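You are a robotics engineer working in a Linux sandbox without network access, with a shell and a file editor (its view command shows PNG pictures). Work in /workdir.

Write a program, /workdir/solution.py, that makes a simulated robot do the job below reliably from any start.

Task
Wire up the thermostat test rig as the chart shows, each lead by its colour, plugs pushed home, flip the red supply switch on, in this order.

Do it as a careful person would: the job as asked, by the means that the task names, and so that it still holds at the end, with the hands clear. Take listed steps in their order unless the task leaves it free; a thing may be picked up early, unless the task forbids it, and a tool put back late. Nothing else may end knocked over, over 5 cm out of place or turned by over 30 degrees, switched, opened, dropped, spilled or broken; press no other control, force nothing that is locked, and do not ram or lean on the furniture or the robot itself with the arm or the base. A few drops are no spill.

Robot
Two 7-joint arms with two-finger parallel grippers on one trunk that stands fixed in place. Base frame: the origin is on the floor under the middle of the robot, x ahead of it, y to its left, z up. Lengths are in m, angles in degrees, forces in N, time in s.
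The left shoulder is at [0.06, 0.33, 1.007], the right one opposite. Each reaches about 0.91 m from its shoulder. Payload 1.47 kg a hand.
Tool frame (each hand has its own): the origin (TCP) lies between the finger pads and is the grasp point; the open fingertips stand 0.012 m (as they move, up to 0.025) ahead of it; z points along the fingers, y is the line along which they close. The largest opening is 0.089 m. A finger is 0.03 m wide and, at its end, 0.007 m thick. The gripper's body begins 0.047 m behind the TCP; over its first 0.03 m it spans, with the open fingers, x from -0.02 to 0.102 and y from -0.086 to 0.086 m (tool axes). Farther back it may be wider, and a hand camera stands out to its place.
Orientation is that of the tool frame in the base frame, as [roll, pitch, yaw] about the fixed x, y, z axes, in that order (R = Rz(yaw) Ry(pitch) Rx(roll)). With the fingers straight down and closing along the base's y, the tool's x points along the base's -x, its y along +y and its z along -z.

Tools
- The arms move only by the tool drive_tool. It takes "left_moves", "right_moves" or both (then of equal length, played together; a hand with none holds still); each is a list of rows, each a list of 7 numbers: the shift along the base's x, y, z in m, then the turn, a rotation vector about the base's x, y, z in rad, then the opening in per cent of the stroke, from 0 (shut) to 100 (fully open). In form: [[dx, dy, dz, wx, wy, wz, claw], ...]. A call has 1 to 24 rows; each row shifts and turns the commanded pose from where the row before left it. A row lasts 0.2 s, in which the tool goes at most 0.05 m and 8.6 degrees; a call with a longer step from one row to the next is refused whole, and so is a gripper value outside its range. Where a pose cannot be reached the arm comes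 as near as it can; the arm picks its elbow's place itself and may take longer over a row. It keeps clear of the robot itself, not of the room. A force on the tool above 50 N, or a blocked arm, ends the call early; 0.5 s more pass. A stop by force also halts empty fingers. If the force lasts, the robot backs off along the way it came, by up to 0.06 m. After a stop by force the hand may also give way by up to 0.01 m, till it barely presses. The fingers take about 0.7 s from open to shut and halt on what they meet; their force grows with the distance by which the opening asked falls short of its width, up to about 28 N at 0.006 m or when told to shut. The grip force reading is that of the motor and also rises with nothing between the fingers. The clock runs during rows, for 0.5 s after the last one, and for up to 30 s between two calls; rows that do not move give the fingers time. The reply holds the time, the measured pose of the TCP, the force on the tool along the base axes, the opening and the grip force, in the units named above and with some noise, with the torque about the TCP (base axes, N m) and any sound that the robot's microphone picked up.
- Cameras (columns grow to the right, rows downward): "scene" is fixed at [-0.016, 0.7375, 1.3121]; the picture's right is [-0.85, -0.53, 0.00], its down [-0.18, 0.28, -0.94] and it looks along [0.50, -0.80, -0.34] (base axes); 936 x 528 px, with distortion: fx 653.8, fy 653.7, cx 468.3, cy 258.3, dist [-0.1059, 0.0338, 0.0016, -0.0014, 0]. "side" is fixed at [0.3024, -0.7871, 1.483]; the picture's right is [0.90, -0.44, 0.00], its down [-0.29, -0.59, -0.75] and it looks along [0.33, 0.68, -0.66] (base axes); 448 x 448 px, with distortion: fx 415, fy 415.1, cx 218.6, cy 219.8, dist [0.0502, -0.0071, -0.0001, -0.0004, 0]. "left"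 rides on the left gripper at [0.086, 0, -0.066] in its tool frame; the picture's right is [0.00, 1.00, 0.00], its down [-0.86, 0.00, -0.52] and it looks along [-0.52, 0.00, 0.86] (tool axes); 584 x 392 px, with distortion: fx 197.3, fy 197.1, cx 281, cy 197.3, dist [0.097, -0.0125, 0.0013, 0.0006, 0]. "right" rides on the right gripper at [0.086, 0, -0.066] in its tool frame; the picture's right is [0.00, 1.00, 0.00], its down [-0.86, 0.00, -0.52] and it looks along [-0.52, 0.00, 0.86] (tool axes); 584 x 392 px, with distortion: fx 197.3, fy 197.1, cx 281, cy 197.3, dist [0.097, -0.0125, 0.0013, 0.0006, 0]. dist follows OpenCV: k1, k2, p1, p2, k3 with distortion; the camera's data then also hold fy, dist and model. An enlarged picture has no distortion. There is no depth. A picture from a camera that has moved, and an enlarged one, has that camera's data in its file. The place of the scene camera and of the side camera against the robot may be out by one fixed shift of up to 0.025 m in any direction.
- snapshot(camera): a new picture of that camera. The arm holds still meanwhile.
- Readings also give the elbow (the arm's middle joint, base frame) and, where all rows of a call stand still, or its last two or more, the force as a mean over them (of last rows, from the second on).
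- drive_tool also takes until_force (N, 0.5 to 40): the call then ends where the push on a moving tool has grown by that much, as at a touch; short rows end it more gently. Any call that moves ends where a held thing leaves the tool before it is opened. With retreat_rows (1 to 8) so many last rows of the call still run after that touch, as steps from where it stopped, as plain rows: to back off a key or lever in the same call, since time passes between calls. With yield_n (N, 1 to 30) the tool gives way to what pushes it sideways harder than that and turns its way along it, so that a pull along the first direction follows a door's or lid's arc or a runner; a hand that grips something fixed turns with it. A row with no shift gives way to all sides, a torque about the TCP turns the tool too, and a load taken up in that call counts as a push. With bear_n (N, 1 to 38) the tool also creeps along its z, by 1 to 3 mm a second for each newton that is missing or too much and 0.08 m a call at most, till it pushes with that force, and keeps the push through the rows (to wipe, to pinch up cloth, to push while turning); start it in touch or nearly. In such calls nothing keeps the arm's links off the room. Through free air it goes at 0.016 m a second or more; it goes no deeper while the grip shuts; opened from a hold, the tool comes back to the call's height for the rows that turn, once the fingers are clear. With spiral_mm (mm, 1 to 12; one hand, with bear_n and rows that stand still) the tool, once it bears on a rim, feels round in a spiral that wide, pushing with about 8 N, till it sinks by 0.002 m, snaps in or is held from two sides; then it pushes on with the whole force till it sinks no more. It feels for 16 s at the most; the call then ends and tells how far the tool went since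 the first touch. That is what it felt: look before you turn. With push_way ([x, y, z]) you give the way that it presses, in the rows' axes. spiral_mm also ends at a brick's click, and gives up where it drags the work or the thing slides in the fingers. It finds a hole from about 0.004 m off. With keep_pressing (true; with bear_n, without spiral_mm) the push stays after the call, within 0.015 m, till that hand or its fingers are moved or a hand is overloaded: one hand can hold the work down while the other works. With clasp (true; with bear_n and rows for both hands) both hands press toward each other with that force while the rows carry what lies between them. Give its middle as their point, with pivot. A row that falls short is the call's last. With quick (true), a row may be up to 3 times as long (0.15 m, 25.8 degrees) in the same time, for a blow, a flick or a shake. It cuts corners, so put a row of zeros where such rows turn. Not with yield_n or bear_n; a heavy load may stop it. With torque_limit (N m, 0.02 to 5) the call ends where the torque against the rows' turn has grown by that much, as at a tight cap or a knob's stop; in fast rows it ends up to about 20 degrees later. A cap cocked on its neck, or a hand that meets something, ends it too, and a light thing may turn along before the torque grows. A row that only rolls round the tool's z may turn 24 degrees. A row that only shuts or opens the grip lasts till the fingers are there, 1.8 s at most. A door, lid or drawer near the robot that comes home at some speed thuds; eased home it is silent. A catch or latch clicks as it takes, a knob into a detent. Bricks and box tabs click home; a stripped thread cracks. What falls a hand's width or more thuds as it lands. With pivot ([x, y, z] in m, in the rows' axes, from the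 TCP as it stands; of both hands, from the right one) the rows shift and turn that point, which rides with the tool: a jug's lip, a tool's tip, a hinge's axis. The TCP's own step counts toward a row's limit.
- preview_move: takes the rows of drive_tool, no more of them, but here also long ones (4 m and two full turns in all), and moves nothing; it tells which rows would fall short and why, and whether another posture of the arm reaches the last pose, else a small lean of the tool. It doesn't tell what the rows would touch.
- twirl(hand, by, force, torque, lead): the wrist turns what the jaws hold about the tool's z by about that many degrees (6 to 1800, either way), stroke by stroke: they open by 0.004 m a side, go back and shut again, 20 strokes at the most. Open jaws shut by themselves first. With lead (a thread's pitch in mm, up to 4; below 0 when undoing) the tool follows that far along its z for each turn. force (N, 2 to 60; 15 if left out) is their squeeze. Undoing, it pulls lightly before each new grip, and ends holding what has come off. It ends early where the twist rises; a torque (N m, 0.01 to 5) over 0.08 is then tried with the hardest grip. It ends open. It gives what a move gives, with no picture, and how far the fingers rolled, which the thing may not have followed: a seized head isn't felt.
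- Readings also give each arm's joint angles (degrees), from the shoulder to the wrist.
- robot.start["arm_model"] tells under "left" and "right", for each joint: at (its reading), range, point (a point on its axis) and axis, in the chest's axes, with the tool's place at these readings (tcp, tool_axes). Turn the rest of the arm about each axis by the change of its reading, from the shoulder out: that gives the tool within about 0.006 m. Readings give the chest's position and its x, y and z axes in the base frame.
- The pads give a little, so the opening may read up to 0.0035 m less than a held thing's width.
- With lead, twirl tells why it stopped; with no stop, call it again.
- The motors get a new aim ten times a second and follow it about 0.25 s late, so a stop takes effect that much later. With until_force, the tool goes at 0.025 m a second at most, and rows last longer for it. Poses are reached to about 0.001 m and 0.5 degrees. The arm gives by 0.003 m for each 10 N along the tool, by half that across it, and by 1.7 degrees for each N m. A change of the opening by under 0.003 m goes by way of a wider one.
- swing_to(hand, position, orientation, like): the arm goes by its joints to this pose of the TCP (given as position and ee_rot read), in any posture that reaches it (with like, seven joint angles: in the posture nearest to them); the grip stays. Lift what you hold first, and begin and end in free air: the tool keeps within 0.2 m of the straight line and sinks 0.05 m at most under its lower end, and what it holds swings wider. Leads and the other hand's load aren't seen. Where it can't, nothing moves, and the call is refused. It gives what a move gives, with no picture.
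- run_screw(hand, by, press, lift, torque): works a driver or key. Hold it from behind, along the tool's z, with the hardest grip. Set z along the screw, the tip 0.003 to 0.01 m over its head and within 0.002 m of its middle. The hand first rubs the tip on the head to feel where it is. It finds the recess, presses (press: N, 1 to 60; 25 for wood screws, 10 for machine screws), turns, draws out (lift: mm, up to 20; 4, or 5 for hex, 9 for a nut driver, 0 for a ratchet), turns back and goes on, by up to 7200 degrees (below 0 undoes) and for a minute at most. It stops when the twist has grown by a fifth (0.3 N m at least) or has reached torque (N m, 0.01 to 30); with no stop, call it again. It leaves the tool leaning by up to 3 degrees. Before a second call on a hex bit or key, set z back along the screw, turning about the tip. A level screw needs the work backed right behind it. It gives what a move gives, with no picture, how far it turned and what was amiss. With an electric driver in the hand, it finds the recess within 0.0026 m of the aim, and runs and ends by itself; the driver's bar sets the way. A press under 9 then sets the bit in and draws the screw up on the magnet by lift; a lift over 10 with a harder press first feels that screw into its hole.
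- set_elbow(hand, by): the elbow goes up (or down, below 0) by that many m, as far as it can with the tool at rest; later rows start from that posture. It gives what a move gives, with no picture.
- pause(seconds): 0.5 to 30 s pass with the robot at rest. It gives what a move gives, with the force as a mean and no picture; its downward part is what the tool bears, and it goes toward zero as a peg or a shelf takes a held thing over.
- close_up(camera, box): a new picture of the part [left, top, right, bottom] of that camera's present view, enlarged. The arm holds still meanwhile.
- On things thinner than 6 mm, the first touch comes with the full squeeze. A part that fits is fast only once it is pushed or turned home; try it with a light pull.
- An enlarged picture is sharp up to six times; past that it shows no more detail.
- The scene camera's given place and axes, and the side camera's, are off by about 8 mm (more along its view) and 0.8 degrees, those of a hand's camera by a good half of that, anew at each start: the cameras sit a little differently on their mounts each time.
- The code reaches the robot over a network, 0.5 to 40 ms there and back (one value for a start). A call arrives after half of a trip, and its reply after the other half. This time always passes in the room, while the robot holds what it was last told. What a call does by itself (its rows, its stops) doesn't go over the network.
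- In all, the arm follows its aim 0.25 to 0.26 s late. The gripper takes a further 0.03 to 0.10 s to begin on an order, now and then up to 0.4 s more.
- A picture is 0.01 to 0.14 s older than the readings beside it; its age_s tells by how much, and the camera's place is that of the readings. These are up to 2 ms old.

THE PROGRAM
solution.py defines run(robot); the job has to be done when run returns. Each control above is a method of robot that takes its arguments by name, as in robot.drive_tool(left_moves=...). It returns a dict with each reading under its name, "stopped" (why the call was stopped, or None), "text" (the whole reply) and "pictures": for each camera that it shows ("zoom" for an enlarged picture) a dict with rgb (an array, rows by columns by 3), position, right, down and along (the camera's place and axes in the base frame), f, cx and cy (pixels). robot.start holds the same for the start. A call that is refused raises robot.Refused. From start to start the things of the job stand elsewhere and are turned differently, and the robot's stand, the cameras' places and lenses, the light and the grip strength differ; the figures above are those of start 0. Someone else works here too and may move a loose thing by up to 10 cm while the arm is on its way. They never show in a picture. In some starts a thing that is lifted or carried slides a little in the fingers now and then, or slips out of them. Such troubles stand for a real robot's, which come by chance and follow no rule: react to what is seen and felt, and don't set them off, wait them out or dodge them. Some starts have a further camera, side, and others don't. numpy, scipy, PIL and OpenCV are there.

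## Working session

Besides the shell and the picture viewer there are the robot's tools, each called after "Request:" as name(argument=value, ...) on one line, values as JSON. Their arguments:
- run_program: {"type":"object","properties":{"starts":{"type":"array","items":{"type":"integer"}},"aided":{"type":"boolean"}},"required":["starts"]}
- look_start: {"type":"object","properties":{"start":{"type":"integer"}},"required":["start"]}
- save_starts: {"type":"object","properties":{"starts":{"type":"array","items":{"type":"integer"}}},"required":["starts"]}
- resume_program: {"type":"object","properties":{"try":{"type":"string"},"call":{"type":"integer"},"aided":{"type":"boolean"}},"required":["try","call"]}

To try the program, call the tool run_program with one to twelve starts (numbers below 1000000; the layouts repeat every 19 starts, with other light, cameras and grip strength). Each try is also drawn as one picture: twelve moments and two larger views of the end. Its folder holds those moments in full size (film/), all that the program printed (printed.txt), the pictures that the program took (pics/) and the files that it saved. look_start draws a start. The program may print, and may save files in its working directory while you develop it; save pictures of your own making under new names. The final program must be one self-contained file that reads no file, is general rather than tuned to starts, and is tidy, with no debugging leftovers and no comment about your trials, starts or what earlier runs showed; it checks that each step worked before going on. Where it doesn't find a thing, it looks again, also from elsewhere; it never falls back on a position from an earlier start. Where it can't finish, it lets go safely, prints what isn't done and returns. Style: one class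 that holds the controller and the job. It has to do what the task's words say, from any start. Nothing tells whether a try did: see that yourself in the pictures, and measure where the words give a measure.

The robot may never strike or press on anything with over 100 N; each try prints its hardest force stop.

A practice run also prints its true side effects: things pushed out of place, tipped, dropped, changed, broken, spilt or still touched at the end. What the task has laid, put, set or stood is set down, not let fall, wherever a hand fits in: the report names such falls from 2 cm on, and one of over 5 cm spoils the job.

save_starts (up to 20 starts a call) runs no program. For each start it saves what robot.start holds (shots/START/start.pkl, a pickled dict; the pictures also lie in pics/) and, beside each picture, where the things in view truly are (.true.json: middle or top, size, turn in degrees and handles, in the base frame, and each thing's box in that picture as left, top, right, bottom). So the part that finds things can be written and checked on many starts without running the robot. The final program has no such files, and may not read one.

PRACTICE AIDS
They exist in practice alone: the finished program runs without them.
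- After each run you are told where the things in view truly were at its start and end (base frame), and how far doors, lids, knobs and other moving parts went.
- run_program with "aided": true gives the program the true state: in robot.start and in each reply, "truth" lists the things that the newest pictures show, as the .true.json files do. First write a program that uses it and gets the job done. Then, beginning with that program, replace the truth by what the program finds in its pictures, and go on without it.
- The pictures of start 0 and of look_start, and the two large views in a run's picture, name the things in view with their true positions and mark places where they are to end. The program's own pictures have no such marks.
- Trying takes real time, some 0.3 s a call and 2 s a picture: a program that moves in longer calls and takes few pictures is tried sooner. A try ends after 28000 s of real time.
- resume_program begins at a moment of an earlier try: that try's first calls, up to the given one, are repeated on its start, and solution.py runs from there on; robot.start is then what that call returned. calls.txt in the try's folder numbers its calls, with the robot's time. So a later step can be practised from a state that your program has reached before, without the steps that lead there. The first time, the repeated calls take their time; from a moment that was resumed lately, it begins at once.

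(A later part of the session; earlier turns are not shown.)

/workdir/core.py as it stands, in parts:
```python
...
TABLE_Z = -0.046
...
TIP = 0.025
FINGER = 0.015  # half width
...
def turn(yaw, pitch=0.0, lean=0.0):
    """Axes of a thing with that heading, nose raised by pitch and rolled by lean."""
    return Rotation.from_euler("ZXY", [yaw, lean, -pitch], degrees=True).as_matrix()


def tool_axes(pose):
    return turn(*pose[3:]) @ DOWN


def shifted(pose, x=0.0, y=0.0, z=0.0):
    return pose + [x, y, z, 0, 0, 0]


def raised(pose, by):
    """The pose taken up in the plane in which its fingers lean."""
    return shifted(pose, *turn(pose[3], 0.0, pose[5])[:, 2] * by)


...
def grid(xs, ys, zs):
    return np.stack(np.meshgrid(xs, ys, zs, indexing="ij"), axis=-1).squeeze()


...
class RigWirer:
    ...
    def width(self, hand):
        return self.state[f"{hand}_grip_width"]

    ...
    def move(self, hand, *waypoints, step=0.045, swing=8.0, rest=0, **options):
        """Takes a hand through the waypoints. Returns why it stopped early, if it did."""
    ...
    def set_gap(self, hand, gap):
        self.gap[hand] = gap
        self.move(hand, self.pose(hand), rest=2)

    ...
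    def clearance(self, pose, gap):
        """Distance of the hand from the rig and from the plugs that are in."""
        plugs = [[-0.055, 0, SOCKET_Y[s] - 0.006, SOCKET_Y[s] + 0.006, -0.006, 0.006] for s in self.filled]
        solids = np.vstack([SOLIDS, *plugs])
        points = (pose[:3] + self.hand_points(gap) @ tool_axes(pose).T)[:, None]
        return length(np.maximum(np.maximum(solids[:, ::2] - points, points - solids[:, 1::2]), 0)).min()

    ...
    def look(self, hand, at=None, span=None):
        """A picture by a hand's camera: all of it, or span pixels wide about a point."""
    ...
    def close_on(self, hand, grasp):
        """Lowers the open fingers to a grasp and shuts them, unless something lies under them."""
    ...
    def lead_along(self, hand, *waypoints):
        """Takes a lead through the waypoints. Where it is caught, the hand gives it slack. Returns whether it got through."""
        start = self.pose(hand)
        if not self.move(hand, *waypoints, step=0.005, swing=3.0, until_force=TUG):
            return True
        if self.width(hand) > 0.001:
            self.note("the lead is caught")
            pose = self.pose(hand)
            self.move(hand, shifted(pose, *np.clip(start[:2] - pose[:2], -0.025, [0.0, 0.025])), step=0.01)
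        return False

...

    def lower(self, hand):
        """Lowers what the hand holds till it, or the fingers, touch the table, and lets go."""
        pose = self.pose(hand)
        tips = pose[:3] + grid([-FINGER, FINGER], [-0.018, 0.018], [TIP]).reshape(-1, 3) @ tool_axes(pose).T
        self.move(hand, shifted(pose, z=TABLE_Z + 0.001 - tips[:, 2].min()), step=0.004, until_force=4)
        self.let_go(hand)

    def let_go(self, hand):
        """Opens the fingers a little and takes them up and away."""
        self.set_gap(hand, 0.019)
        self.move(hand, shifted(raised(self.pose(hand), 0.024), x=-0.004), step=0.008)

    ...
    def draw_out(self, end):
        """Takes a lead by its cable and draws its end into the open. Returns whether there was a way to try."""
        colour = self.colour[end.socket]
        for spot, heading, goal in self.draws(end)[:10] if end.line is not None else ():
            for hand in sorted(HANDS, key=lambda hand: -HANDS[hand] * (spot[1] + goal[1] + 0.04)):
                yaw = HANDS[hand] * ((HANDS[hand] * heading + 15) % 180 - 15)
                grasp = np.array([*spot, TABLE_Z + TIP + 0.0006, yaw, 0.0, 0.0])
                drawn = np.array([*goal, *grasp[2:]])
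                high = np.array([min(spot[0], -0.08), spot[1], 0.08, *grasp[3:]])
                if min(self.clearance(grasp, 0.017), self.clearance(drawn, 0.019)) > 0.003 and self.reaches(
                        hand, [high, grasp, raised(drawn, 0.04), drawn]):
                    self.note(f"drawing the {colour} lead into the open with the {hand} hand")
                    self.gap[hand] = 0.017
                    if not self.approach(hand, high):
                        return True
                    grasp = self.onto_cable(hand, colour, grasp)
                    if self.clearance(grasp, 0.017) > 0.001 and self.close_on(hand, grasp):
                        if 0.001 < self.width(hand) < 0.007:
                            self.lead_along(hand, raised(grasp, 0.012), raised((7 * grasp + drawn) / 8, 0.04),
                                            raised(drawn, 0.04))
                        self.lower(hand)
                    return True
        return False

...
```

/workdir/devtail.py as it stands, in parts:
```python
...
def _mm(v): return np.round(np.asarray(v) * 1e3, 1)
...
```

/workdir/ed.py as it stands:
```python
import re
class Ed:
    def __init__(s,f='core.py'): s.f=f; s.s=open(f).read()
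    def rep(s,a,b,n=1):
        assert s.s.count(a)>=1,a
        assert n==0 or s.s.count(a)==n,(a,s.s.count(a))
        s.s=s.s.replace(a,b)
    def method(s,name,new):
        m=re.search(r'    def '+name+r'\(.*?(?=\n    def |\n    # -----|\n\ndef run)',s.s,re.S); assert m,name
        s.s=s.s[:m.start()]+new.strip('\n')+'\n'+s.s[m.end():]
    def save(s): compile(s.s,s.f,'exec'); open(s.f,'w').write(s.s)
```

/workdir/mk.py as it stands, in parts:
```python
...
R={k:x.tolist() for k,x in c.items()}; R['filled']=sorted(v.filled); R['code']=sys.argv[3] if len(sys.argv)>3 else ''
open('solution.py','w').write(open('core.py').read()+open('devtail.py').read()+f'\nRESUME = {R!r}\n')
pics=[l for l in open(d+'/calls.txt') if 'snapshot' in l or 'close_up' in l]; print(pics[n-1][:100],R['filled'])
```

View /workdir/view/a.png

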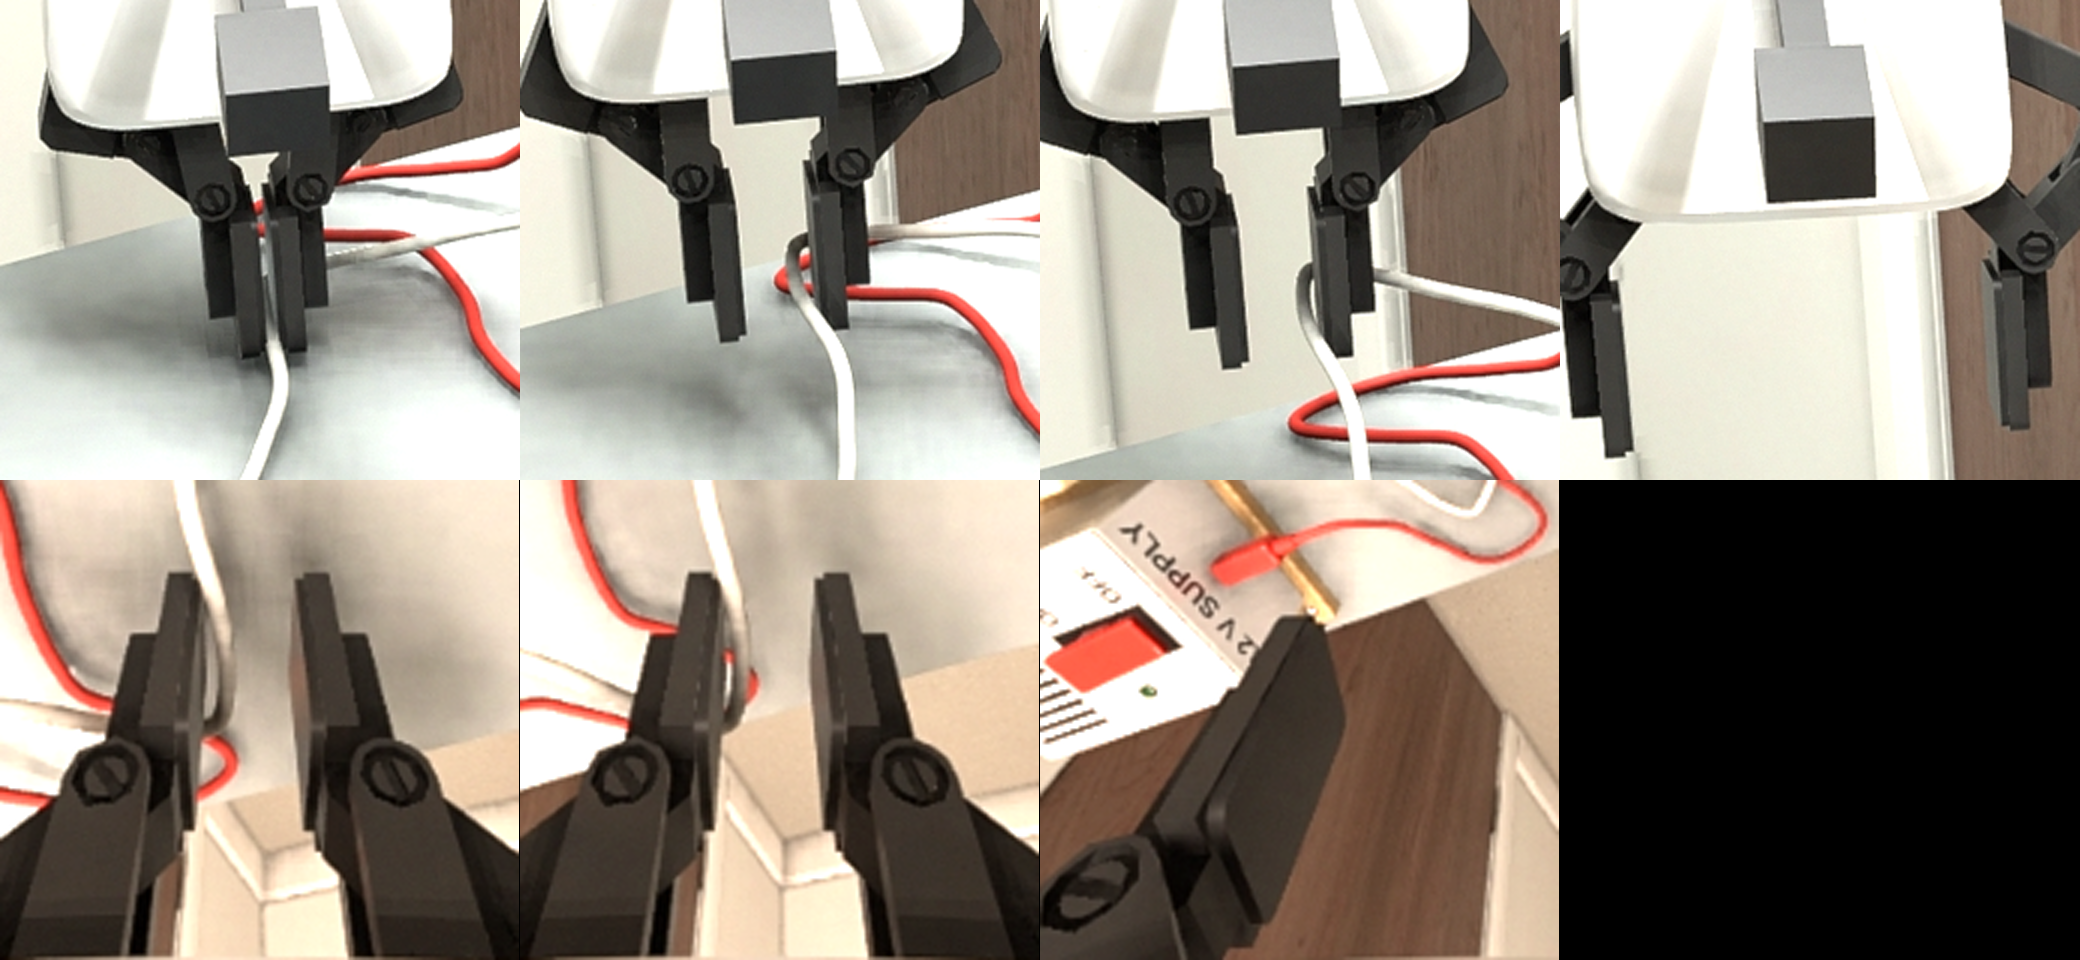

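```bash
cd /workdir && cat > e2.py <<'EOF'
from ed import Ed
e=Ed()
e.rep('''np.clip(start[:2] - pose[:2], -0.025, [0.0, 0.025])), step=0.01)''','''np.clip(start[:2] - pose[:2], -0.04, [0.0, 0.04])), step=0.01)''')
e.method('lower','''    def lower(self, hand, slide=None):
        """Lowers what the hand holds till it, or the fingers, touch the table, and lets go."""
        pose = self.pose(hand)
        tips = pose[:3] + grid([-FINGER, FINGER], [-0.018, 0.018], [TIP]).reshape(-1, 3) @ tool_axes(pose).T
        self.move(hand, shifted(pose, z=TABLE_Z + 0.001 - tips[:, 2].min()), step=0.004, until_force=4)
        self.let_go(hand, slide)
''')
e.method('let_go','''    def let_go(self, hand, slide=None):
        """Opens the fingers a little and takes them up and away. A slide first takes them out of a cable's bend."""
        self.set_gap(hand, 0.019)
        if slide is not None:
            self.move(hand, shifted(self.pose(hand), *slide, 0.006), step=0.005, until_force=3)
        self.move(hand, shifted(raised(self.pose(hand), 0.024), x=-0.004), step=0.008)
''')
e.rep('''                    if self.clearance(grasp, 0.017) > 0.001 and self.close_on(hand, grasp):
                        if 0.001 < self.width(hand) < 0.007:
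                            self.lead_along(hand, raised(grasp, 0.012), raised((7 * grasp + drawn) / 8, 0.04),
                                            raised(drawn, 0.04))
                        self.lower(hand)
                    return True
''','''                    if self.clearance(grasp, 0.017) < 0.001 or not self.close_on(hand, grasp):
                        return True
                    if 0.001 < self.width(hand) < 0.007:
                        self.lead_along(hand, raised(grasp, 0.012), raised((7 * grasp + drawn) / 8, 0.04),
                                        raised(drawn, 0.04))
                        self.lower(hand, -0.028 * turn(heading)[:2, 0])
                    else:
                        self.let_go(hand)
                    return True
''')
e.save()
s=open('devtail.py').read()
s=s.replace('''    def lower(self, hand):
        print('    lower from', _mm(self.pose(hand)[:3]), 'w', self.width(hand), 'F', self.state[hand + '_ft_force']); super().lower(hand)
''','''    def lower(self, hand, slide=None):
        print('    lower from', _mm(self.pose(hand)[:3]), 'w', self.width(hand), 'F', self.state[hand + '_ft_force']); super().lower(hand, slide)
        if slide is not None: self.released(hand)
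    def released(self, hand):
        pose = self.pose(hand)
        if pose[2] < 0.04: self.move(hand, raised(pose, 0.04 - pose[2]))
        self.look(hand)
''')
open('devtail.py','w').write(s)
EOF
python3 e2.py && cat core.py devtail.py > solution.py && python3 -c "import solution" && diff core_v3.py core.py
```

```text
985c985
<             self.move(hand, shifted(pose, *np.clip(start[:2] - pose[:2], -0.025, [0.0, 0.025])), step=0.01)
---
>             self.move(hand, shifted(pose, *np.clip(start[:2] - pose[:2], -0.04, [0.0, 0.04])), step=0.01)
1000c1000
<     def lower(self, hand):
---
>     def lower(self, hand, slide=None):
1005c1005
<         self.let_go(hand)
---
>         self.let_go(hand, slide)
1007,1008c1007,1008
<     def let_go(self, hand):
<         """Opens the fingers a little and takes them up and away."""
---
>     def let_go(self, hand, slide=None):
>         """Opens the fingers a little and takes them up and away. A slide first takes them out of a cable's bend."""
1009a1010,1011
>         if slide is not None:
>             self.move(hand, shifted(self.pose(hand), *slide, 0.006), step=0.005, until_force=3)
1036a1039
>         links, tethers = length(np.diff(line, axis=0)), line[-1, :2] - targets
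1043c1046,1047
<             slack = 0.002 * (len(line) - i) - length(targets - line[-1, :2])
---
>             # A cable that turns back to its socket needs room for that, or it winds round a finger.
>             slack = links[i:].sum() - length(tethers) - 0.04 * np.arccos(np.clip(unit(tethers) @ unit(chord), -1, 1))
1084,1088c1088,1095
<                     if self.clearance(grasp, 0.017) > 0.001 and self.close_on(hand, grasp):
<                         if 0.001 < self.width(hand) < 0.007:
<                             self.lead_along(hand, raised(grasp, 0.012), raised((7 * grasp + drawn) / 8, 0.04),
<                                             raised(drawn, 0.04))
<                         self.lower(hand)
---
>                     if self.clearance(grasp, 0.017) < 0.001 or not self.close_on(hand, grasp):
>                         return True
>                     if 0.001 < self.width(hand) < 0.007:
>                         self.lead_along(hand, raised(grasp, 0.012), raised((7 * grasp + drawn) / 8, 0.04),
>                                         raised(drawn, 0.04))
>                         self.lower(hand, -0.028 * turn(heading)[:2, 0])
>                     else:
>                         self.let_go(hand)
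```

Request:
run_program(starts=[30,33,34,35,36,37,38,29,32,49,52,40])

```text
start 30: the program ran to its end; ended at 606 s after 411 calls; force stops 0; side effects: none; picture: runs/015_start30/film.png
truly, at the start (base frame, m): red lead middle [0.517, -0.114, 0.743]; red plug middle [0.513, 0.106, 0.746], turned 99.0 degrees; red plug middle [0.521, -0.334, 0.746], turned 115.0 degrees; white lead middle [0.39, -0.102, 0.743]; white plug middle [0.397, 0.121, 0.746], turned 102.0 degrees; white plug middle [0.382, -0.324, 0.746], turned 94.0 degrees; orange lead middle [0.487, -0.1, 0.744]; orange plug middle [0.485, 0.119, 0.746], turned 68.0 degrees; orange plug middle [0.467, -0.319, 0.746], turned 130.0 degrees; blue lead middle [0.58, -0.057, 0.743]; blue plug middle [0.583, 0.163, 0.746], turned 115.0 degrees; blue plug middle [0.577, -0.277, 0.746], turned 113.0 degrees; green lead middle [0.474, -0.188, 0.743]; green plug middle [0.452, 0.029, 0.746], turned 118.0 degrees; green plug middle [0.506, -0.404, 0.746], turned 120.0 degrees; red supply switch middle [0.659, 0.128, 0.825], turned to -12.0 degrees (shut -12.0, open 12.0)
truly, at the end (base frame, m): red lead middle [0.545, 0.094, 0.764]; red plug middle [0.615, 0.128, 0.787], turned -45.0 degrees; red plug middle [0.615, -0.029, 0.786], turned -179.0 degrees; white lead middle [0.501, -0.009, 0.763]; white plug middle [0.617, 0.037, 0.786], turned -55.0 degrees; white plug middle [0.617, -0.062, 0.786], turned -31.0 degrees; orange lead middle [0.503, -0.164, 0.761]; orange plug middle [0.615, -0.095, 0.785], turned 139.0 degrees; orange plug middle [0.615, -0.232, 0.785], turned 1.0 degrees; blue lead middle [0.512, -0.21, 0.762]; blue plug middle [0.615, -0.128, 0.786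], turned -110.0 degrees; blue plug middle [0.615, -0.315, 0.786], turned -161.0 degrees; green lead middle [0.514, -0.27, 0.766]; green plug middle [0.615, -0.161, 0.786], turned -52.0 degrees; green plug middle [0.615, -0.392, 0.786], turned -170.0 degrees; red supply switch middle [0.661, 0.128, 0.825], turned to 12.0 degrees (shut -12.0, open 12.0)
truly, parts that move: red supply switch turns from -12 (shut) to 12 (open) degrees: -12 at the start, -12 to 12 on the way, 12 at the end
                                                                                                                                                                                                                                                                                                                                                                                                                                                                                                                                                                                                                                                                                                                                                                                                                                                                                                                                                                                                                                                                                                                                                                                                                                                                                                                                                                                                                                                                                                                                                                                                                                                                                                                                                                                                                                                                                                                                                                                 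                                                                                                                                                                                                                                                                                                                                                                                                                                                                                                                                          
RESULT home 10 switch True tries [1, 2, 1, 1, 2, 1, 1, 1, 1, 1] pics 95

start 33: the program ran to its end; ended at 820 s after 574 calls; force stops 0; side effects: none; picture: runs/015_start33/film.png
truly, at the start (base frame, m): red lead middle [0.58, -0.211, 0.745]; red plug middle [0.549, 0.003, 0.746], turned 120.0 degrees; red plug middle [0.587, -0.43, 0.746], turned -176.0 degrees; white lead middle [0.437, -0.213, 0.743]; white plug middle [0.439, 0.009, 0.746], turned 103.0 degrees; white plug middle [0.434, -0.436, 0.746], turned 95.0 degrees; orange lead middle [0.586, -0.12, 0.743]; orange plug middle [0.616, 0.09, 0.746], turned 43.0 degrees; orange plug middle [0.545, -0.332, 0.746], turned 168.0 degrees; blue lead middle [0.624, -0.127, 0.744]; blue plug middle [0.573, 0.084, 0.746], turned 140.0 degrees; blue plug middle [0.633, -0.346, 0.746], turned 126.0 degrees; green lead middle [0.492, -0.118, 0.743]; green plug middle [0.5, 0.101, 0.746], turned 107.0 degrees; green plug middle [0.482, -0.339, 0.746], turned 96.0 degrees; red supply switch middle [0.709, 0.078, 0.825], turned to -12.0 degrees (shut -12.0, open 12.0)
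truly, at the end (base frame, m): red lead middle [0.581, -0.028, 0.767]; red plug middle [0.665, 0.077, 0.785], turned -175.0 degrees; red plug middle [0.665, -0.079, 0.786], turned 90.0 degrees; white lead middle [0.55, -0.064, 0.763]; white plug middle [0.667, -0.013, 0.786], turned -118.0 degrees; white plug middle [0.667, -0.112, 0.786], turned -100.0 degrees; orange lead middle [0.597, -0.148, 0.772]; orange plug middle [0.665, -0.145, 0.786], turned -100.0 degrees; orange plug middle [0.665, -0.282, 0.786], turned -68.0 degrees; blue lead middle [0.558, -0.273, 0.761]; blue plug middle [0.665, -0.178, 0.786], turned 144.0 degrees; blue plug middle [0.665, -0.365, 0.786], turned 22.0 degrees; green lead middle [0.563, -0.327, 0.765]; green plug middle [0.665, -0.211, 0.786], turned -167.0 degrees; green plug middle [0.665, -0.442, 0.787], turned -160.0 degrees; red supply switch middle [0.711, 0.078, 0.825], turned to 12.0 degrees (shut -12.0, open 12.0)
truly, parts that move: red supply switch turns from -12 (shut) to 12 (open) degrees: -12 at the start, -12 to 12 on the way, 12 at the end
                                                                                                                                                                                                                                                                                                                                                                                                                                                                                                                                                                                                                                                                                                                                                                                                                                                                                                                                                                                                                                                                                                                                                                                                                                                                                                                                    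                                                                                                                                                                                                                                                                                                                                                                                                                                                                                                                                                                                                                                                                                                                                                                                                                                                                                                                                                                                                                                                                                                                                                                                      
RESULT home 10 switch True tries [1, 1, 1, 1, 2, 1, 1, 5, 5, 1] pics 130

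start 34: the program ran to its end; ended at 573 s after 394 calls; force stops 0; side effects: none; picture: runs/015_start34/film.png
truly, at the start (base frame, m): red lead middle [0.52, -0.147, 0.743]; red plug middle [0.521, 0.073, 0.746], turned 95.0 degrees; red plug middle [0.518, -0.367, 0.746], turned 113.0 degrees; white lead middle [0.402, -0.125, 0.743]; white plug middle [0.391, 0.097, 0.746], turned 106.0 degrees; white plug middle [0.412, -0.348, 0.746], turned 98.0 degrees; orange lead middle [0.476, -0.149, 0.743]; orange plug middle [0.472, 0.071, 0.746], turned 127.0 degrees; orange plug middle [0.479, -0.37, 0.746], turned 111.0 degrees; blue lead middle [0.552, -0.083, 0.743]; blue plug middle [0.544, 0.137, 0.746], turned 118.0 degrees; blue plug middle [0.559, -0.303, 0.746], turned 116.0 degrees; green lead middle [0.433, -0.051, 0.743]; green plug middle [0.432, 0.169, 0.746], turned 110.0 degrees; green plug middle [0.434, -0.271, 0.746], turned 99.0 degrees; red supply switch middle [0.659, 0.128, 0.825], turned to -12.0 degrees (shut -12.0, open 12.0)
truly, at the end (base frame, m): red lead middle [0.549, 0.094, 0.762]; red plug middle [0.615, 0.127, 0.786], turned 38.0 degrees; red plug middle [0.615, -0.029, 0.786], turned 69.0 degrees; white lead middle [0.501, -0.009, 0.763]; white plug middle [0.617, 0.037, 0.786], turned -154.0 degrees; white plug middle [0.617, -0.062, 0.786], turned -159.0 degrees; orange lead middle [0.503, -0.166, 0.762]; orange plug middle [0.615, -0.095, 0.786], turned -157.0 degrees; orange plug middle [0.615, -0.232, 0.785], turned 27.0 degrees; blue lead middle [0.51, -0.211, 0.761]; blue plug middle [0.615, -0.128, 0.786], turned -114.0 degrees; blue plug middle [0.615, -0.315, 0.786], turned 24.0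 degrees; green lead middle [0.513, -0.276, 0.765]; green plug middle [0.615, -0.161, 0.786], turned -134.0 degrees; green plug middle [0.615, -0.392, 0.786], turned -20.0 degrees; red supply switch middle [0.661, 0.128, 0.825], turned to 12.0 degrees (shut -12.0, open 12.0)
truly, parts that move: red supply switch turns from -12 (shut) to 12 (open) degrees: -12 at the start, -12 to 12 on the way, 12 at the end
                                                                                                                                                                                                                                                                                                                                                                                                                                                                                                                                                                                                                                                                                                                                                                                                                                                                                                                                                                                                                                                                                                                                                                                                                                                                                                                                                                                                                                                                                                                                                                                                                                                                                                                                                                                                                                                                                                                                                                                                                                                                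                                                                                                                                                                                                                                                                                                                                                                                                                                                           
RESULT home 10 switch True tries [1, 1, 1, 1, 2, 1, 1, 1, 1, 1] pics 91

start 35: the program ran to its end; ended at 718 s after 495 calls; force stops 0; side effects: none; picture: runs/015_start35/film.png
truly, at the start (base frame, m): red lead middle [0.655, -0.168, 0.743]; red plug middle [0.68, 0.05, 0.746], turned 5.0 degrees; red plug middle [0.63, -0.387, 0.746], turned 178.0 degrees; white lead middle [0.492, -0.249, 0.743]; white plug middle [0.483, -0.027, 0.746], turned 106.0 degrees; white plug middle [0.5, -0.472, 0.746], turned 98.0 degrees; orange lead middle [0.581, -0.197, 0.745]; orange plug middle [0.593, 0.021, 0.746], turned 138.0 degrees; orange plug middle [0.601, -0.415, 0.747], turned 102.0 degrees; blue lead middle [0.657, -0.284, 0.743]; blue plug middle [0.666, -0.065, 0.746], turned 92.0 degrees; blue plug middle [0.64, -0.504, 0.746], turned 121.0 degrees; green lead middle [0.587, -0.279, 0.743]; green plug middle [0.606, -0.061, 0.746], turned 170.0 degrees; green plug middle [0.569, -0.497, 0.746], turned 133.0 degrees; red supply switch middle [0.759, 0.028, 0.825], turned to -12.0 degrees (shut -12.0, open 12.0)
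truly, at the end (base frame, m): red lead middle [0.62, -0.018, 0.761]; red plug middle [0.715, 0.028, 0.785], turned -108.0 degrees; red plug middle [0.715, -0.128, 0.786], turned 88.0 degrees; white lead middle [0.61, -0.092, 0.761]; white plug middle [0.717, -0.063, 0.786], turned 120.0 degrees; white plug middle [0.717, -0.162, 0.786], turned -18.0 degrees; orange lead middle [0.607, -0.272, 0.764]; orange plug middle [0.713, -0.194, 0.786], turned 75.0 degrees; orange plug middle [0.715, -0.332, 0.785], turned 11.0 degrees; blue lead middle [0.608, -0.323, 0.76]; blue plug middle [0.715, -0.228, 0.785], turned -123.0 degrees; blue plug middle [0.715, -0.415, 0.786], turned 25.0 degrees; green lead middle [0.623, -0.353, 0.766]; green plug middle [0.715, -0.26, 0.786], turned -141.0 degrees; green plug middle [0.715, -0.492, 0.786], turned 174.0 degrees; red supply switch middle [0.761, 0.028, 0.825], turned to 12.0 degrees (shut -12.0, open 12.0)
truly, parts that move: red supply switch turns from -12 (shut) to 12 (open) degrees: -12 at the start, -12 to 12 on the way, 12 at the end
                                                                                                                                                                                                                                                                                                                                                                                                                                                                                                                                                                                                                                                                                                                                                                                                                                                                                                                                                                                                                                                                                                                                                                                                                                                                                                                                            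                                                                                                                                                                                                                                                                                                                                                                                                                                                                                                                                                                                                                                                                                                                                                                                                                                                                                                                                                                                                                                                                                                                                                                              
RESULT home 10 switch True tries [1, 1, 1, 1, 2, 1, 3, 1, 2, 1] pics 102

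start 36: the program ran to its end; ended at 586 s after 411 calls; force stops 0; side effects: none; picture: runs/015_start36/film.png
truly, at the start (base frame, m): red lead middle [0.529, -0.072, 0.743]; red plug middle [0.519, 0.148, 0.746], turned 98.0 degrees; red plug middle [0.537, -0.292, 0.746], turned 90.0 degrees; white lead middle [0.413, -0.062, 0.743]; white plug middle [0.408, 0.16, 0.746], turned 151.0 degrees; white plug middle [0.418, -0.285, 0.746], turned 92.0 degrees; orange lead middle [0.496, -0.118, 0.743]; orange plug middle [0.488, 0.102, 0.746], turned 128.0 degrees; orange plug middle [0.503, -0.339, 0.746], turned 112.0 degrees; blue lead middle [0.546, -0.143, 0.743]; blue plug middle [0.541, 0.077, 0.746], turned 116.0 degrees; blue plug middle [0.55, -0.364, 0.746], turned 117.0 degrees; green lead middle [0.423, -0.182, 0.743]; green plug middle [0.444, 0.037, 0.746], turned 45.0 degrees; green plug middle [0.4, -0.401, 0.746], turned 15.0 degrees; red supply switch middle [0.659, 0.128, 0.825], turned to -12.0 degrees (shut -12.0, open 12.0)
truly, at the end (base frame, m): red lead middle [0.513, 0.075, 0.763]; red plug middle [0.615, 0.128, 0.786], turned 106.0 degrees; red plug middle [0.615, -0.029, 0.786], turned 16.0 degrees; white lead middle [0.501, -0.009, 0.763]; white plug middle [0.617, 0.037, 0.786], turned -161.0 degrees; white plug middle [0.618, -0.062, 0.786], turned -106.0 degrees; orange lead middle [0.503, -0.165, 0.763]; orange plug middle [0.615, -0.095, 0.786], turned -26.0 degrees; orange plug middle [0.615, -0.232, 0.786], turned 0.0 degrees; blue lead middle [0.51, -0.213, 0.763]; blue plug middle [0.615, -0.128, 0.786], turned 5.0 degrees; blue plug middle [0.615, -0.315, 0.786], turned -169.0 degrees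; green lead middle [0.513, -0.277, 0.764]; green plug middle [0.615, -0.161, 0.785], turned -150.0 degrees; green plug middle [0.615, -0.392, 0.786], turned -19.0 degrees; red supply switch middle [0.661, 0.128, 0.825], turned to 12.0 degrees (shut -12.0, open 12.0)
truly, parts that move: red supply switch turns from -12 (shut) to 12 (open) degrees: -12 at the start, -12 to 12 on the way, 12 at the end
                                                                                                                                                                                                                                                                                                                                                                                                                                                                                                                                                                                                                                                                                                                                                                                                                                                                                                                                                                                                                                                                                                                                                                                                                                                                                                                                                                                                                                                                                                                                                                                                                                                                                                                                                                                                                                                                                                                                                                                                                                                                        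                                                                                                                                                                                                                                                                                                                                                                                                                                                   
RESULT home 10 switch True tries [1, 1, 1, 1, 2, 1, 1, 1, 1, 1] pics 91

start 37: the program ran to its end; ended at 649 s after 450 calls; force stops 1, the hardest at 50 N; side effects: none; picture: runs/015_start37/film.png
truly, at the start (base frame, m): red lead middle [0.522, -0.07, 0.743]; red plug middle [0.526, 0.15, 0.747], turned 90.0 degrees; red plug middle [0.516, -0.29, 0.746], turned 32.0 degrees; white lead middle [0.401, -0.003, 0.743]; white plug middle [0.406, 0.219, 0.746], turned 102.0 degrees; white plug middle [0.396, -0.226, 0.746], turned 94.0 degrees; orange lead middle [0.516, 0.027, 0.743]; orange plug middle [0.542, 0.246, 0.746], turned 119.0 degrees; orange plug middle [0.489, -0.191, 0.746], turned 74.0 degrees; blue lead middle [0.585, 0.02, 0.743]; blue plug middle [0.593, 0.24, 0.746], turned 113.0 degrees; blue plug middle [0.576, -0.2, 0.746], turned 112.0 degrees; green lead middle [0.451, -0.032, 0.743]; green plug middle [0.452, 0.189, 0.746], turned 109.0 degrees; green plug middle [0.449, -0.252, 0.746], turned 98.0 degrees; red supply switch middle [0.659, 0.228, 0.825], turned to -12.0 degrees (shut -12.0, open 12.0)
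truly, at the end (base frame, m): red lead middle [0.505, 0.16, 0.763]; red plug middle [0.615, 0.228, 0.786], turned -149.0 degrees; red plug middle [0.615, 0.071, 0.786], turned -148.0 degrees; white lead middle [0.501, 0.091, 0.762]; white plug middle [0.617, 0.137, 0.786], turned -171.0 degrees; white plug middle [0.617, 0.038, 0.786], turned 0.0 degrees; orange lead middle [0.503, -0.063, 0.762]; orange plug middle [0.615, 0.005, 0.785], turned 173.0 degrees; orange plug middle [0.615, -0.132, 0.786], turned -135.0 degrees; blue lead middle [0.507, -0.121, 0.761]; blue plug middle [0.615, -0.028, 0.785], turned 174.0 degrees; blue plug middle [0.615, -0.215, 0.785], turned -9.0 degrees; green lead middle [0.512, -0.176, 0.766]; green plug middle [0.615, -0.061, 0.786], turned -142.0 degrees; green plug middle [0.615, -0.292, 0.786], turned -27.0 degrees; red supply switch middle [0.661, 0.228, 0.825], turned to 12.0 degrees (shut -12.0, open 12.0)
truly, parts that move: red supply switch turns from -12 (shut) to 12 (open) degrees: -12 at the start, -12 to 12 on the way, 12 at the end
                                                                                                                                                                                                                                                                                                                                                                                                                                                                                                                                                                                                                                                                                                                                                                                                                                                                                                                                                                                                                                                                                                                                                                                                                                                                                                                                            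                                                                                                                                                                                                                                                                                                                                                                                                                                                                                                                                                                                                                                                                                                                                                                                                                                                                                                                                                                                                                                                                                                                                                                              
RESULT home 10 switch True tries [1, 2, 1, 1, 2, 1, 1, 1, 3, 1] pics 102

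start 38: the program ran to its end; ended at 641 s after 436 calls; force stops 0; side effects: none; picture: runs/015_start38/film.png
truly, at the start (base frame, m): red lead middle [0.625, -0.165, 0.743]; red plug middle [0.634, 0.055, 0.746], turned 93.0 degrees; red plug middle [0.616, -0.386, 0.746], turned 111.0 degrees; white lead middle [0.491, -0.255, 0.743]; white plug middle [0.489, -0.033, 0.746], turned 104.0 degrees; white plug middle [0.491, -0.477, 0.746], turned 96.0 degrees; orange lead middle [0.585, -0.162, 0.743]; orange plug middle [0.596, 0.058, 0.746], turned 123.0 degrees; orange plug middle [0.573, -0.382, 0.746], turned 107.0 degrees; blue lead middle [0.676, -0.241, 0.743]; blue plug middle [0.67, -0.021, 0.746], turned 117.0 degrees; blue plug middle [0.682, -0.461, 0.746], turned 116.0 degrees; green lead middle [0.643, -0.237, 0.743]; green plug middle [0.641, -0.017, 0.746], turned 110.0 degrees; green plug middle [0.644, -0.457, 0.746], turned 99.0 degrees; red supply switch middle [0.759, 0.028, 0.825], turned to -12.0 degrees (shut -12.0, open 12.0)
truly, at the end (base frame, m): red lead middle [0.65, -0.005, 0.761]; red plug middle [0.715, 0.027, 0.786], turned 82.0 degrees; red plug middle [0.715, -0.129, 0.786], turned 106.0 degrees; white lead middle [0.601, -0.109, 0.764]; white plug middle [0.717, -0.063, 0.786], turned 87.0 degrees; white plug middle [0.717, -0.162, 0.786], turned -170.0 degrees; orange lead middle [0.603, -0.265, 0.763]; orange plug middle [0.715, -0.195, 0.786], turned 164.0 degrees; orange plug middle [0.715, -0.332, 0.786], turned 70.0 degrees; blue lead middle [0.608, -0.323, 0.761]; blue plug middle [0.715, -0.228, 0.785], turned -135.0 degrees; blue plug middle [0.715, -0.415, 0.786], turned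 -76.0 degrees; green lead middle [0.613, -0.372, 0.765]; green plug middle [0.715, -0.261, 0.786], turned -93.0 degrees; green plug middle [0.715, -0.492, 0.786], turned -96.0 degrees; red supply switch middle [0.761, 0.028, 0.825], turned to 12.0 degrees (shut -12.0, open 12.0)
truly, parts that move: red supply switch turns from -12 (shut) to 12 (open) degrees: -12 at the start, -12 to 12 on the way, 12 at the end
                                                                                                                                                                                                                                                                                                                                                                                                                                                                                                                                                                                                                                                                                                                                                                                                                                                                                                                                                                                                                                                                                                                                                                                                                                                                                                                                                                                                                                                                                                                                                                                                                                                                                                                                                                                                                                                                                                                                                                                                                                                           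                                                                                                                                                                                                                                                                                                                                                                                                                                                                
RESULT home 10 switch True tries [1, 1, 1, 1, 2, 1, 1, 1, 2, 1] pics 94

start 29: the program ran to its end; ended at 562 s after 379 calls; force stops 0; side effects: none; picture: runs/015_start29/film.png
truly, at the start (base frame, m): red lead middle [0.518, -0.123, 0.743]; red plug middle [0.516, 0.097, 0.746], turned 95.0 degrees; red plug middle [0.519, -0.343, 0.746], turned 114.0 degrees; white lead middle [0.392, -0.034, 0.743]; white plug middle [0.395, 0.189, 0.746], turned 103.0 degrees; white plug middle [0.388, -0.256, 0.746], turned 95.0 degrees; orange lead middle [0.483, -0.102, 0.744]; orange plug middle [0.461, 0.116, 0.747], turned 103.0 degrees; orange plug middle [0.484, -0.322, 0.746], turned 154.0 degrees; blue lead middle [0.571, -0.088, 0.743]; blue plug middle [0.568, 0.132, 0.746], turned 116.0 degrees; blue plug middle [0.572, -0.308, 0.746], turned 114.0 degrees; green lead middle [0.474, -0.008, 0.743]; green plug middle [0.489, 0.211, 0.746], turned 94.0 degrees; green plug middle [0.456, -0.228, 0.746], turned 90.0 degrees; red supply switch middle [0.659, 0.178, 0.825], turned to -12.0 degrees (shut -12.0, open 12.0)
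truly, at the end (base frame, m): red lead middle [0.511, 0.121, 0.763]; red plug middle [0.615, 0.178, 0.786], turned 179.0 degrees; red plug middle [0.615, 0.021, 0.786], turned -82.0 degrees; white lead middle [0.501, 0.041, 0.763]; white plug middle [0.617, 0.087, 0.786], turned 152.0 degrees; white plug middle [0.617, -0.012, 0.786], turned -62.0 degrees; orange lead middle [0.503, -0.116, 0.763]; orange plug middle [0.615, -0.045, 0.786], turned -147.0 degrees; orange plug middle [0.615, -0.182, 0.786], turned 141.0 degrees; blue lead middle [0.508, -0.173, 0.762]; blue plug middle [0.615, -0.078, 0.786], turned -94.0 degrees; blue plug middle [0.615, -0.265, 0.786], turned -81.0 degrees; green lead middle [0.513, -0.225, 0.765]; green plug middle [0.615, -0.111, 0.786], turned -128.0 degrees; green plug middle [0.615, -0.342, 0.786], turned -17.0 degrees; red supply switch middle [0.661, 0.178, 0.825], turned to 12.0 degrees (shut -12.0, open 12.0)
truly, parts that move: red supply switch turns from -12 (shut) to 12 (open) degrees: -12 at the start, -12 to 12 on the way, 12 at the end
                                                                                                                                                                                                                                                                                                                                                                                                                                                                                                                                                                                                                                                                                                                                                                                                                                                                                                                                                                                                                                                                                                                                                                                                                                                                                                                                         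                                                                                                                                                                                                                                                                                                                                                                                                                                                                                                                                                                                                                                                                                                                                                                                                                                                                                                                                                                                                                                                                                                                                                                                  
RESULT home 10 switch True tries [1, 1, 1, 1, 2, 1, 1, 1, 1, 1] pics 90

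start 32: the program ran to its end; ended at 559 s after 392 calls; force stops 0; side effects: none; picture: runs/015_start32/film.png
truly, at the start (base frame, m): red lead middle [0.586, -0.105, 0.743]; red plug middle [0.583, 0.115, 0.746], turned 96.0 degrees; red plug middle [0.588, -0.326, 0.746], turned 114.0 degrees; white lead middle [0.457, -0.061, 0.743]; white plug middle [0.445, 0.161, 0.746], turned 107.0 degrees; white plug middle [0.469, -0.283, 0.746], turned 99.0 degrees; orange lead middle [0.524, -0.06, 0.743]; orange plug middle [0.51, 0.16, 0.746], turned 129.0 degrees; orange plug middle [0.536, -0.28, 0.746], turned 114.0 degrees; blue lead middle [0.631, -0.097, 0.743]; blue plug middle [0.624, 0.123, 0.746], turned 117.0 degrees; blue plug middle [0.637, -0.318, 0.746], turned 116.0 degrees; green lead middle [0.502, -0.127, 0.743]; green plug middle [0.496, 0.093, 0.746], turned 111.0 degrees; green plug middle [0.506, -0.347, 0.746], turned 100.0 degrees; red supply switch middle [0.709, 0.128, 0.825], turned to -12.0 degrees (shut -12.0, open 12.0)
truly, at the end (base frame, m): red lead middle [0.561, 0.066, 0.76]; red plug middle [0.665, 0.128, 0.786], turned 179.0 degrees; red plug middle [0.665, -0.029, 0.786], turned 21.0 degrees; white lead middle [0.551, -0.009, 0.763]; white plug middle [0.667, 0.037, 0.786], turned -157.0 degrees; white plug middle [0.667, -0.062, 0.786], turned -24.0 degrees; orange lead middle [0.554, -0.167, 0.761]; orange plug middle [0.665, -0.095, 0.785], turned 171.0 degrees; orange plug middle [0.665, -0.232, 0.785], turned -5.0 degrees; blue lead middle [0.56, -0.208, 0.762]; blue plug middle [0.665, -0.128, 0.786], turned -99.0 degrees; blue plug middle [0.665, -0.315, 0.786], turned 40.0 degrees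; green lead middle [0.563, -0.276, 0.766]; green plug middle [0.665, -0.161, 0.786], turned -180.0 degrees; green plug middle [0.665, -0.392, 0.786], turned -151.0 degrees; red supply switch middle [0.711, 0.128, 0.825], turned to 12.0 degrees (shut -12.0, open 12.0)
truly, parts that move: red supply switch turns from -12 (shut) to 12 (open) degrees: -12 at the start, -12 to 12 on the way, 12 at the end
                                                                                                                                                                                                                                                                                                                                                                                                                                                                                                                                                                                                                                                                                                                                                                                                                                                                                                                                                                                                                                                                                                                                                                                                                                                                                                                                                                                                                                                                                                                                                                                                                                                                                                                                                                                                                                                                                                                                                                                                                                                                       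                                                                                                                                                                                                                                                                                                                                                                                                                                                    
RESULT home 10 switch True tries [1, 1, 1, 1, 2, 1, 1, 1, 1, 1] pics 90

start 49: the program ran to its end; ended at 619 s after 420 calls; force stops 0; side effects: none; picture: runs/015_start49/film.png
truly, at the start (base frame, m): red lead middle [0.517, -0.114, 0.743]; red plug middle [0.513, 0.106, 0.746], turned 99.0 degrees; red plug middle [0.521, -0.334, 0.746], turned 115.0 degrees; white lead middle [0.39, -0.102, 0.743]; white plug middle [0.397, 0.121, 0.746], turned 102.0 degrees; white plug middle [0.382, -0.324, 0.746], turned 94.0 degrees; orange lead middle [0.487, -0.1, 0.744]; orange plug middle [0.485, 0.119, 0.746], turned 68.0 degrees; orange plug middle [0.467, -0.319, 0.746], turned 130.0 degrees; blue lead middle [0.58, -0.057, 0.743]; blue plug middle [0.583, 0.163, 0.746], turned 115.0 degrees; blue plug middle [0.577, -0.277, 0.746], turned 113.0 degrees; green lead middle [0.474, -0.188, 0.743]; green plug middle [0.452, 0.029, 0.746], turned 118.0 degrees; green plug middle [0.506, -0.404, 0.746], turned 120.0 degrees; red supply switch middle [0.659, 0.128, 0.825], turned to -12.0 degrees (shut -12.0, open 12.0)
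truly, at the end (base frame, m): red lead middle [0.549, 0.096, 0.763]; red plug middle [0.614, 0.128, 0.787], turned -49.0 degrees; red plug middle [0.615, -0.029, 0.786], turned -145.0 degrees; white lead middle [0.501, -0.009, 0.763]; white plug middle [0.617, 0.037, 0.786], turned -178.0 degrees; white plug middle [0.617, -0.062, 0.786], turned -151.0 degrees; orange lead middle [0.503, -0.164, 0.762]; orange plug middle [0.615, -0.095, 0.786], turned -172.0 degrees; orange plug middle [0.615, -0.232, 0.786], turned 26.0 degrees; blue lead middle [0.511, -0.211, 0.761]; blue plug middle [0.615, -0.128, 0.785], turned -161.0 degrees; blue plug middle [0.615, -0.315, 0.786], turned -7.0 degrees; green lead middle [0.514, -0.27, 0.767]; green plug middle [0.615, -0.161, 0.786], turned -38.0 degrees; green plug middle [0.615, -0.392, 0.787], turned 171.0 degrees; red supply switch middle [0.661, 0.128, 0.825], turned to 12.0 degrees (shut -12.0, open 12.0)
truly, parts that move: red supply switch turns from -12 (shut) to 12 (open) degrees: -12 at the start, -12 to 12 on the way, 12 at the end
                                                                                                                                                                                                                                                                                                                                                                                                                                                                                                                                                                                                                                                                                                                                                                                                                                                                                                                                                                                                                                                                                                                                                                                                                                                                                                                                       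                                                                                                                                                                                                                                                                                                                                                                                                                                                                                                                                                                                                                                                                                                                                                                                                                                                                                                                                                                                                                                                                                                                                                                                    
RESULT home 10 switch True tries [1, 2, 1, 1, 2, 1, 1, 1, 1, 1] pics 94

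start 52: the program ran to its end; ended at 1242 s after 860 calls; force stops 0; side effects: none; picture: runs/015_start52/film.png
truly, at the start (base frame, m): red lead middle [0.58, -0.211, 0.745]; red plug middle [0.549, 0.003, 0.746], turned 120.0 degrees; red plug middle [0.587, -0.43, 0.746], turned -176.0 degrees; white lead middle [0.437, -0.213, 0.743]; white plug middle [0.439, 0.009, 0.746], turned 103.0 degrees; white plug middle [0.434, -0.436, 0.746], turned 95.0 degrees; orange lead middle [0.586, -0.119, 0.743]; orange plug middle [0.616, 0.091, 0.746], turned 43.0 degrees; orange plug middle [0.545, -0.332, 0.746], turned 168.0 degrees; blue lead middle [0.624, -0.127, 0.744]; blue plug middle [0.573, 0.084, 0.746], turned 140.0 degrees; blue plug middle [0.633, -0.346, 0.746], turned 126.0 degrees; green lead middle [0.492, -0.118, 0.743]; green plug middle [0.5, 0.102, 0.746], turned 107.0 degrees; green plug middle [0.482, -0.338, 0.746], turned 96.0 degrees; red supply switch middle [0.709, 0.078, 0.825], turned to -12.0 degrees (shut -12.0, open 12.0)
truly, at the end (base frame, m): red lead middle [0.584, -0.041, 0.762]; red plug middle [0.664, 0.076, 0.785], turned 171.0 degrees; red plug middle [0.665, -0.078, 0.786], turned 89.0 degrees; white lead middle [0.553, -0.062, 0.762]; white plug middle [0.667, -0.012, 0.786], turned -82.0 degrees; white plug middle [0.667, -0.112, 0.786], turned -80.0 degrees; orange lead middle [0.588, -0.155, 0.766]; orange plug middle [0.665, -0.145, 0.785], turned -173.0 degrees; orange plug middle [0.665, -0.281, 0.786], turned 16.0 degrees; blue lead middle [0.558, -0.277, 0.762]; blue plug middle [0.665, -0.178, 0.786], turned 169.0 degrees; blue plug middle [0.665, -0.365, 0.786], turned -86.0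 degrees; green lead middle [0.564, -0.326, 0.763]; green plug middle [0.665, -0.211, 0.785], turned 177.0 degrees; green plug middle [0.665, -0.442, 0.786], turned 159.0 degrees; red supply switch middle [0.711, 0.078, 0.825], turned to 12.0 degrees (shut -12.0, open 12.0)
truly, parts that move: red supply switch turns from -12 (shut) to 12 (open) degrees: -12 at the start, -12 to 12 on the way, 12 at the end
                                                                                                                                                                                                                                                                                                                                                                                                                                                                                                                                                                                                                                                                                                                                                                                                                                                                                                                                                                                                                                                                                                                                                                                                                                                                                                                                                                                                                                                                                                                                                                                                                                                                                                                                                                                                                                                                                                                                                                                                                                                                 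                                                                                                                                                                                                                                                                                                                                                                                                                                                        
RESULT home 10 switch True tries [3, 13, 5, 1, 2, 2, 1, 1, 5, 1] pics 197

start 40: the program ran to its end; ended at 793 s after 517 calls; force stops 0; side effects: none; picture: runs/015_start40/film.png
truly, at the start (base frame, m): red lead middle [0.555, -0.218, 0.743]; red plug middle [0.553, -0.001, 0.747], turned 102.0 degrees; red plug middle [0.539, -0.437, 0.746], turned 100.0 degrees; white lead middle [0.449, -0.221, 0.743]; white plug middle [0.42, -0.005, 0.747], turned 113.0 degrees; white plug middle [0.446, -0.443, 0.746], turned 166.0 degrees; orange lead middle [0.562, -0.126, 0.744]; orange plug middle [0.563, 0.093, 0.746], turned 123.0 degrees; orange plug middle [0.571, -0.346, 0.746], turned 98.0 degrees; blue lead middle [0.627, -0.193, 0.743]; blue plug middle [0.624, 0.027, 0.746], turned 116.0 degrees; blue plug middle [0.629, -0.413, 0.746], turned 115.0 degrees; green lead middle [0.459, -0.108, 0.744]; green plug middle [0.445, 0.111, 0.746], turned 178.0 degrees; green plug middle [0.472, -0.327, 0.746], turned 4.0 degrees; red supply switch middle [0.709, 0.078, 0.825], turned to -12.0 degrees (shut -12.0, open 12.0)
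truly, at the end (base frame, m): red lead middle [0.558, 0.016, 0.762]; red plug middle [0.665, 0.078, 0.786], turned -157.0 degrees; red plug middle [0.665, -0.079, 0.786], turned -12.0 degrees; white lead middle [0.553, -0.057, 0.763]; white plug middle [0.667, -0.013, 0.786], turned -147.0 degrees; white plug middle [0.667, -0.112, 0.786], turned 149.0 degrees; orange lead middle [0.557, -0.201, 0.762]; orange plug middle [0.665, -0.145, 0.786], turned -123.0 degrees; orange plug middle [0.665, -0.282, 0.786], turned -83.0 degrees; blue lead middle [0.559, -0.259, 0.763]; blue plug middle [0.665, -0.178, 0.786], turned 112.0 degrees; blue plug middle [0.665, -0.365, 0.786], turned 164.0 degrees; green lead middle [0.564, -0.31, 0.763]; green plug middle [0.665, -0.211, 0.785], turned -176.0 degrees; green plug middle [0.664, -0.441, 0.786], turned 75.0 degrees; red supply switch middle [0.711, 0.078, 0.825], turned to 12.0 degrees (shut -12.0, open 12.0)
truly, parts that move: red supply switch turns from -12 (shut) to 12 (open) degrees: -12 at the start, -12 to 12 on the way, 12 at the end
                                                                                                                                                                                                                                                                                                                                                                                                                                                                                                                                                                                                                                                                                                                                                                                                                                                                                                                                                                                                                                                                                                                                                                                                                                                                                                                                      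                                                                                                                                                                                                                                                                                                                                                                                                                                                                                                                                                                                                                                                                                                                                                                                                                                                                                                                                                                                                                                                                                                                                                                                    
RESULT home 10 switch True tries [1, 1, 1, 1, 2, 1, 4, 1, 2, 3] pics 116
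```

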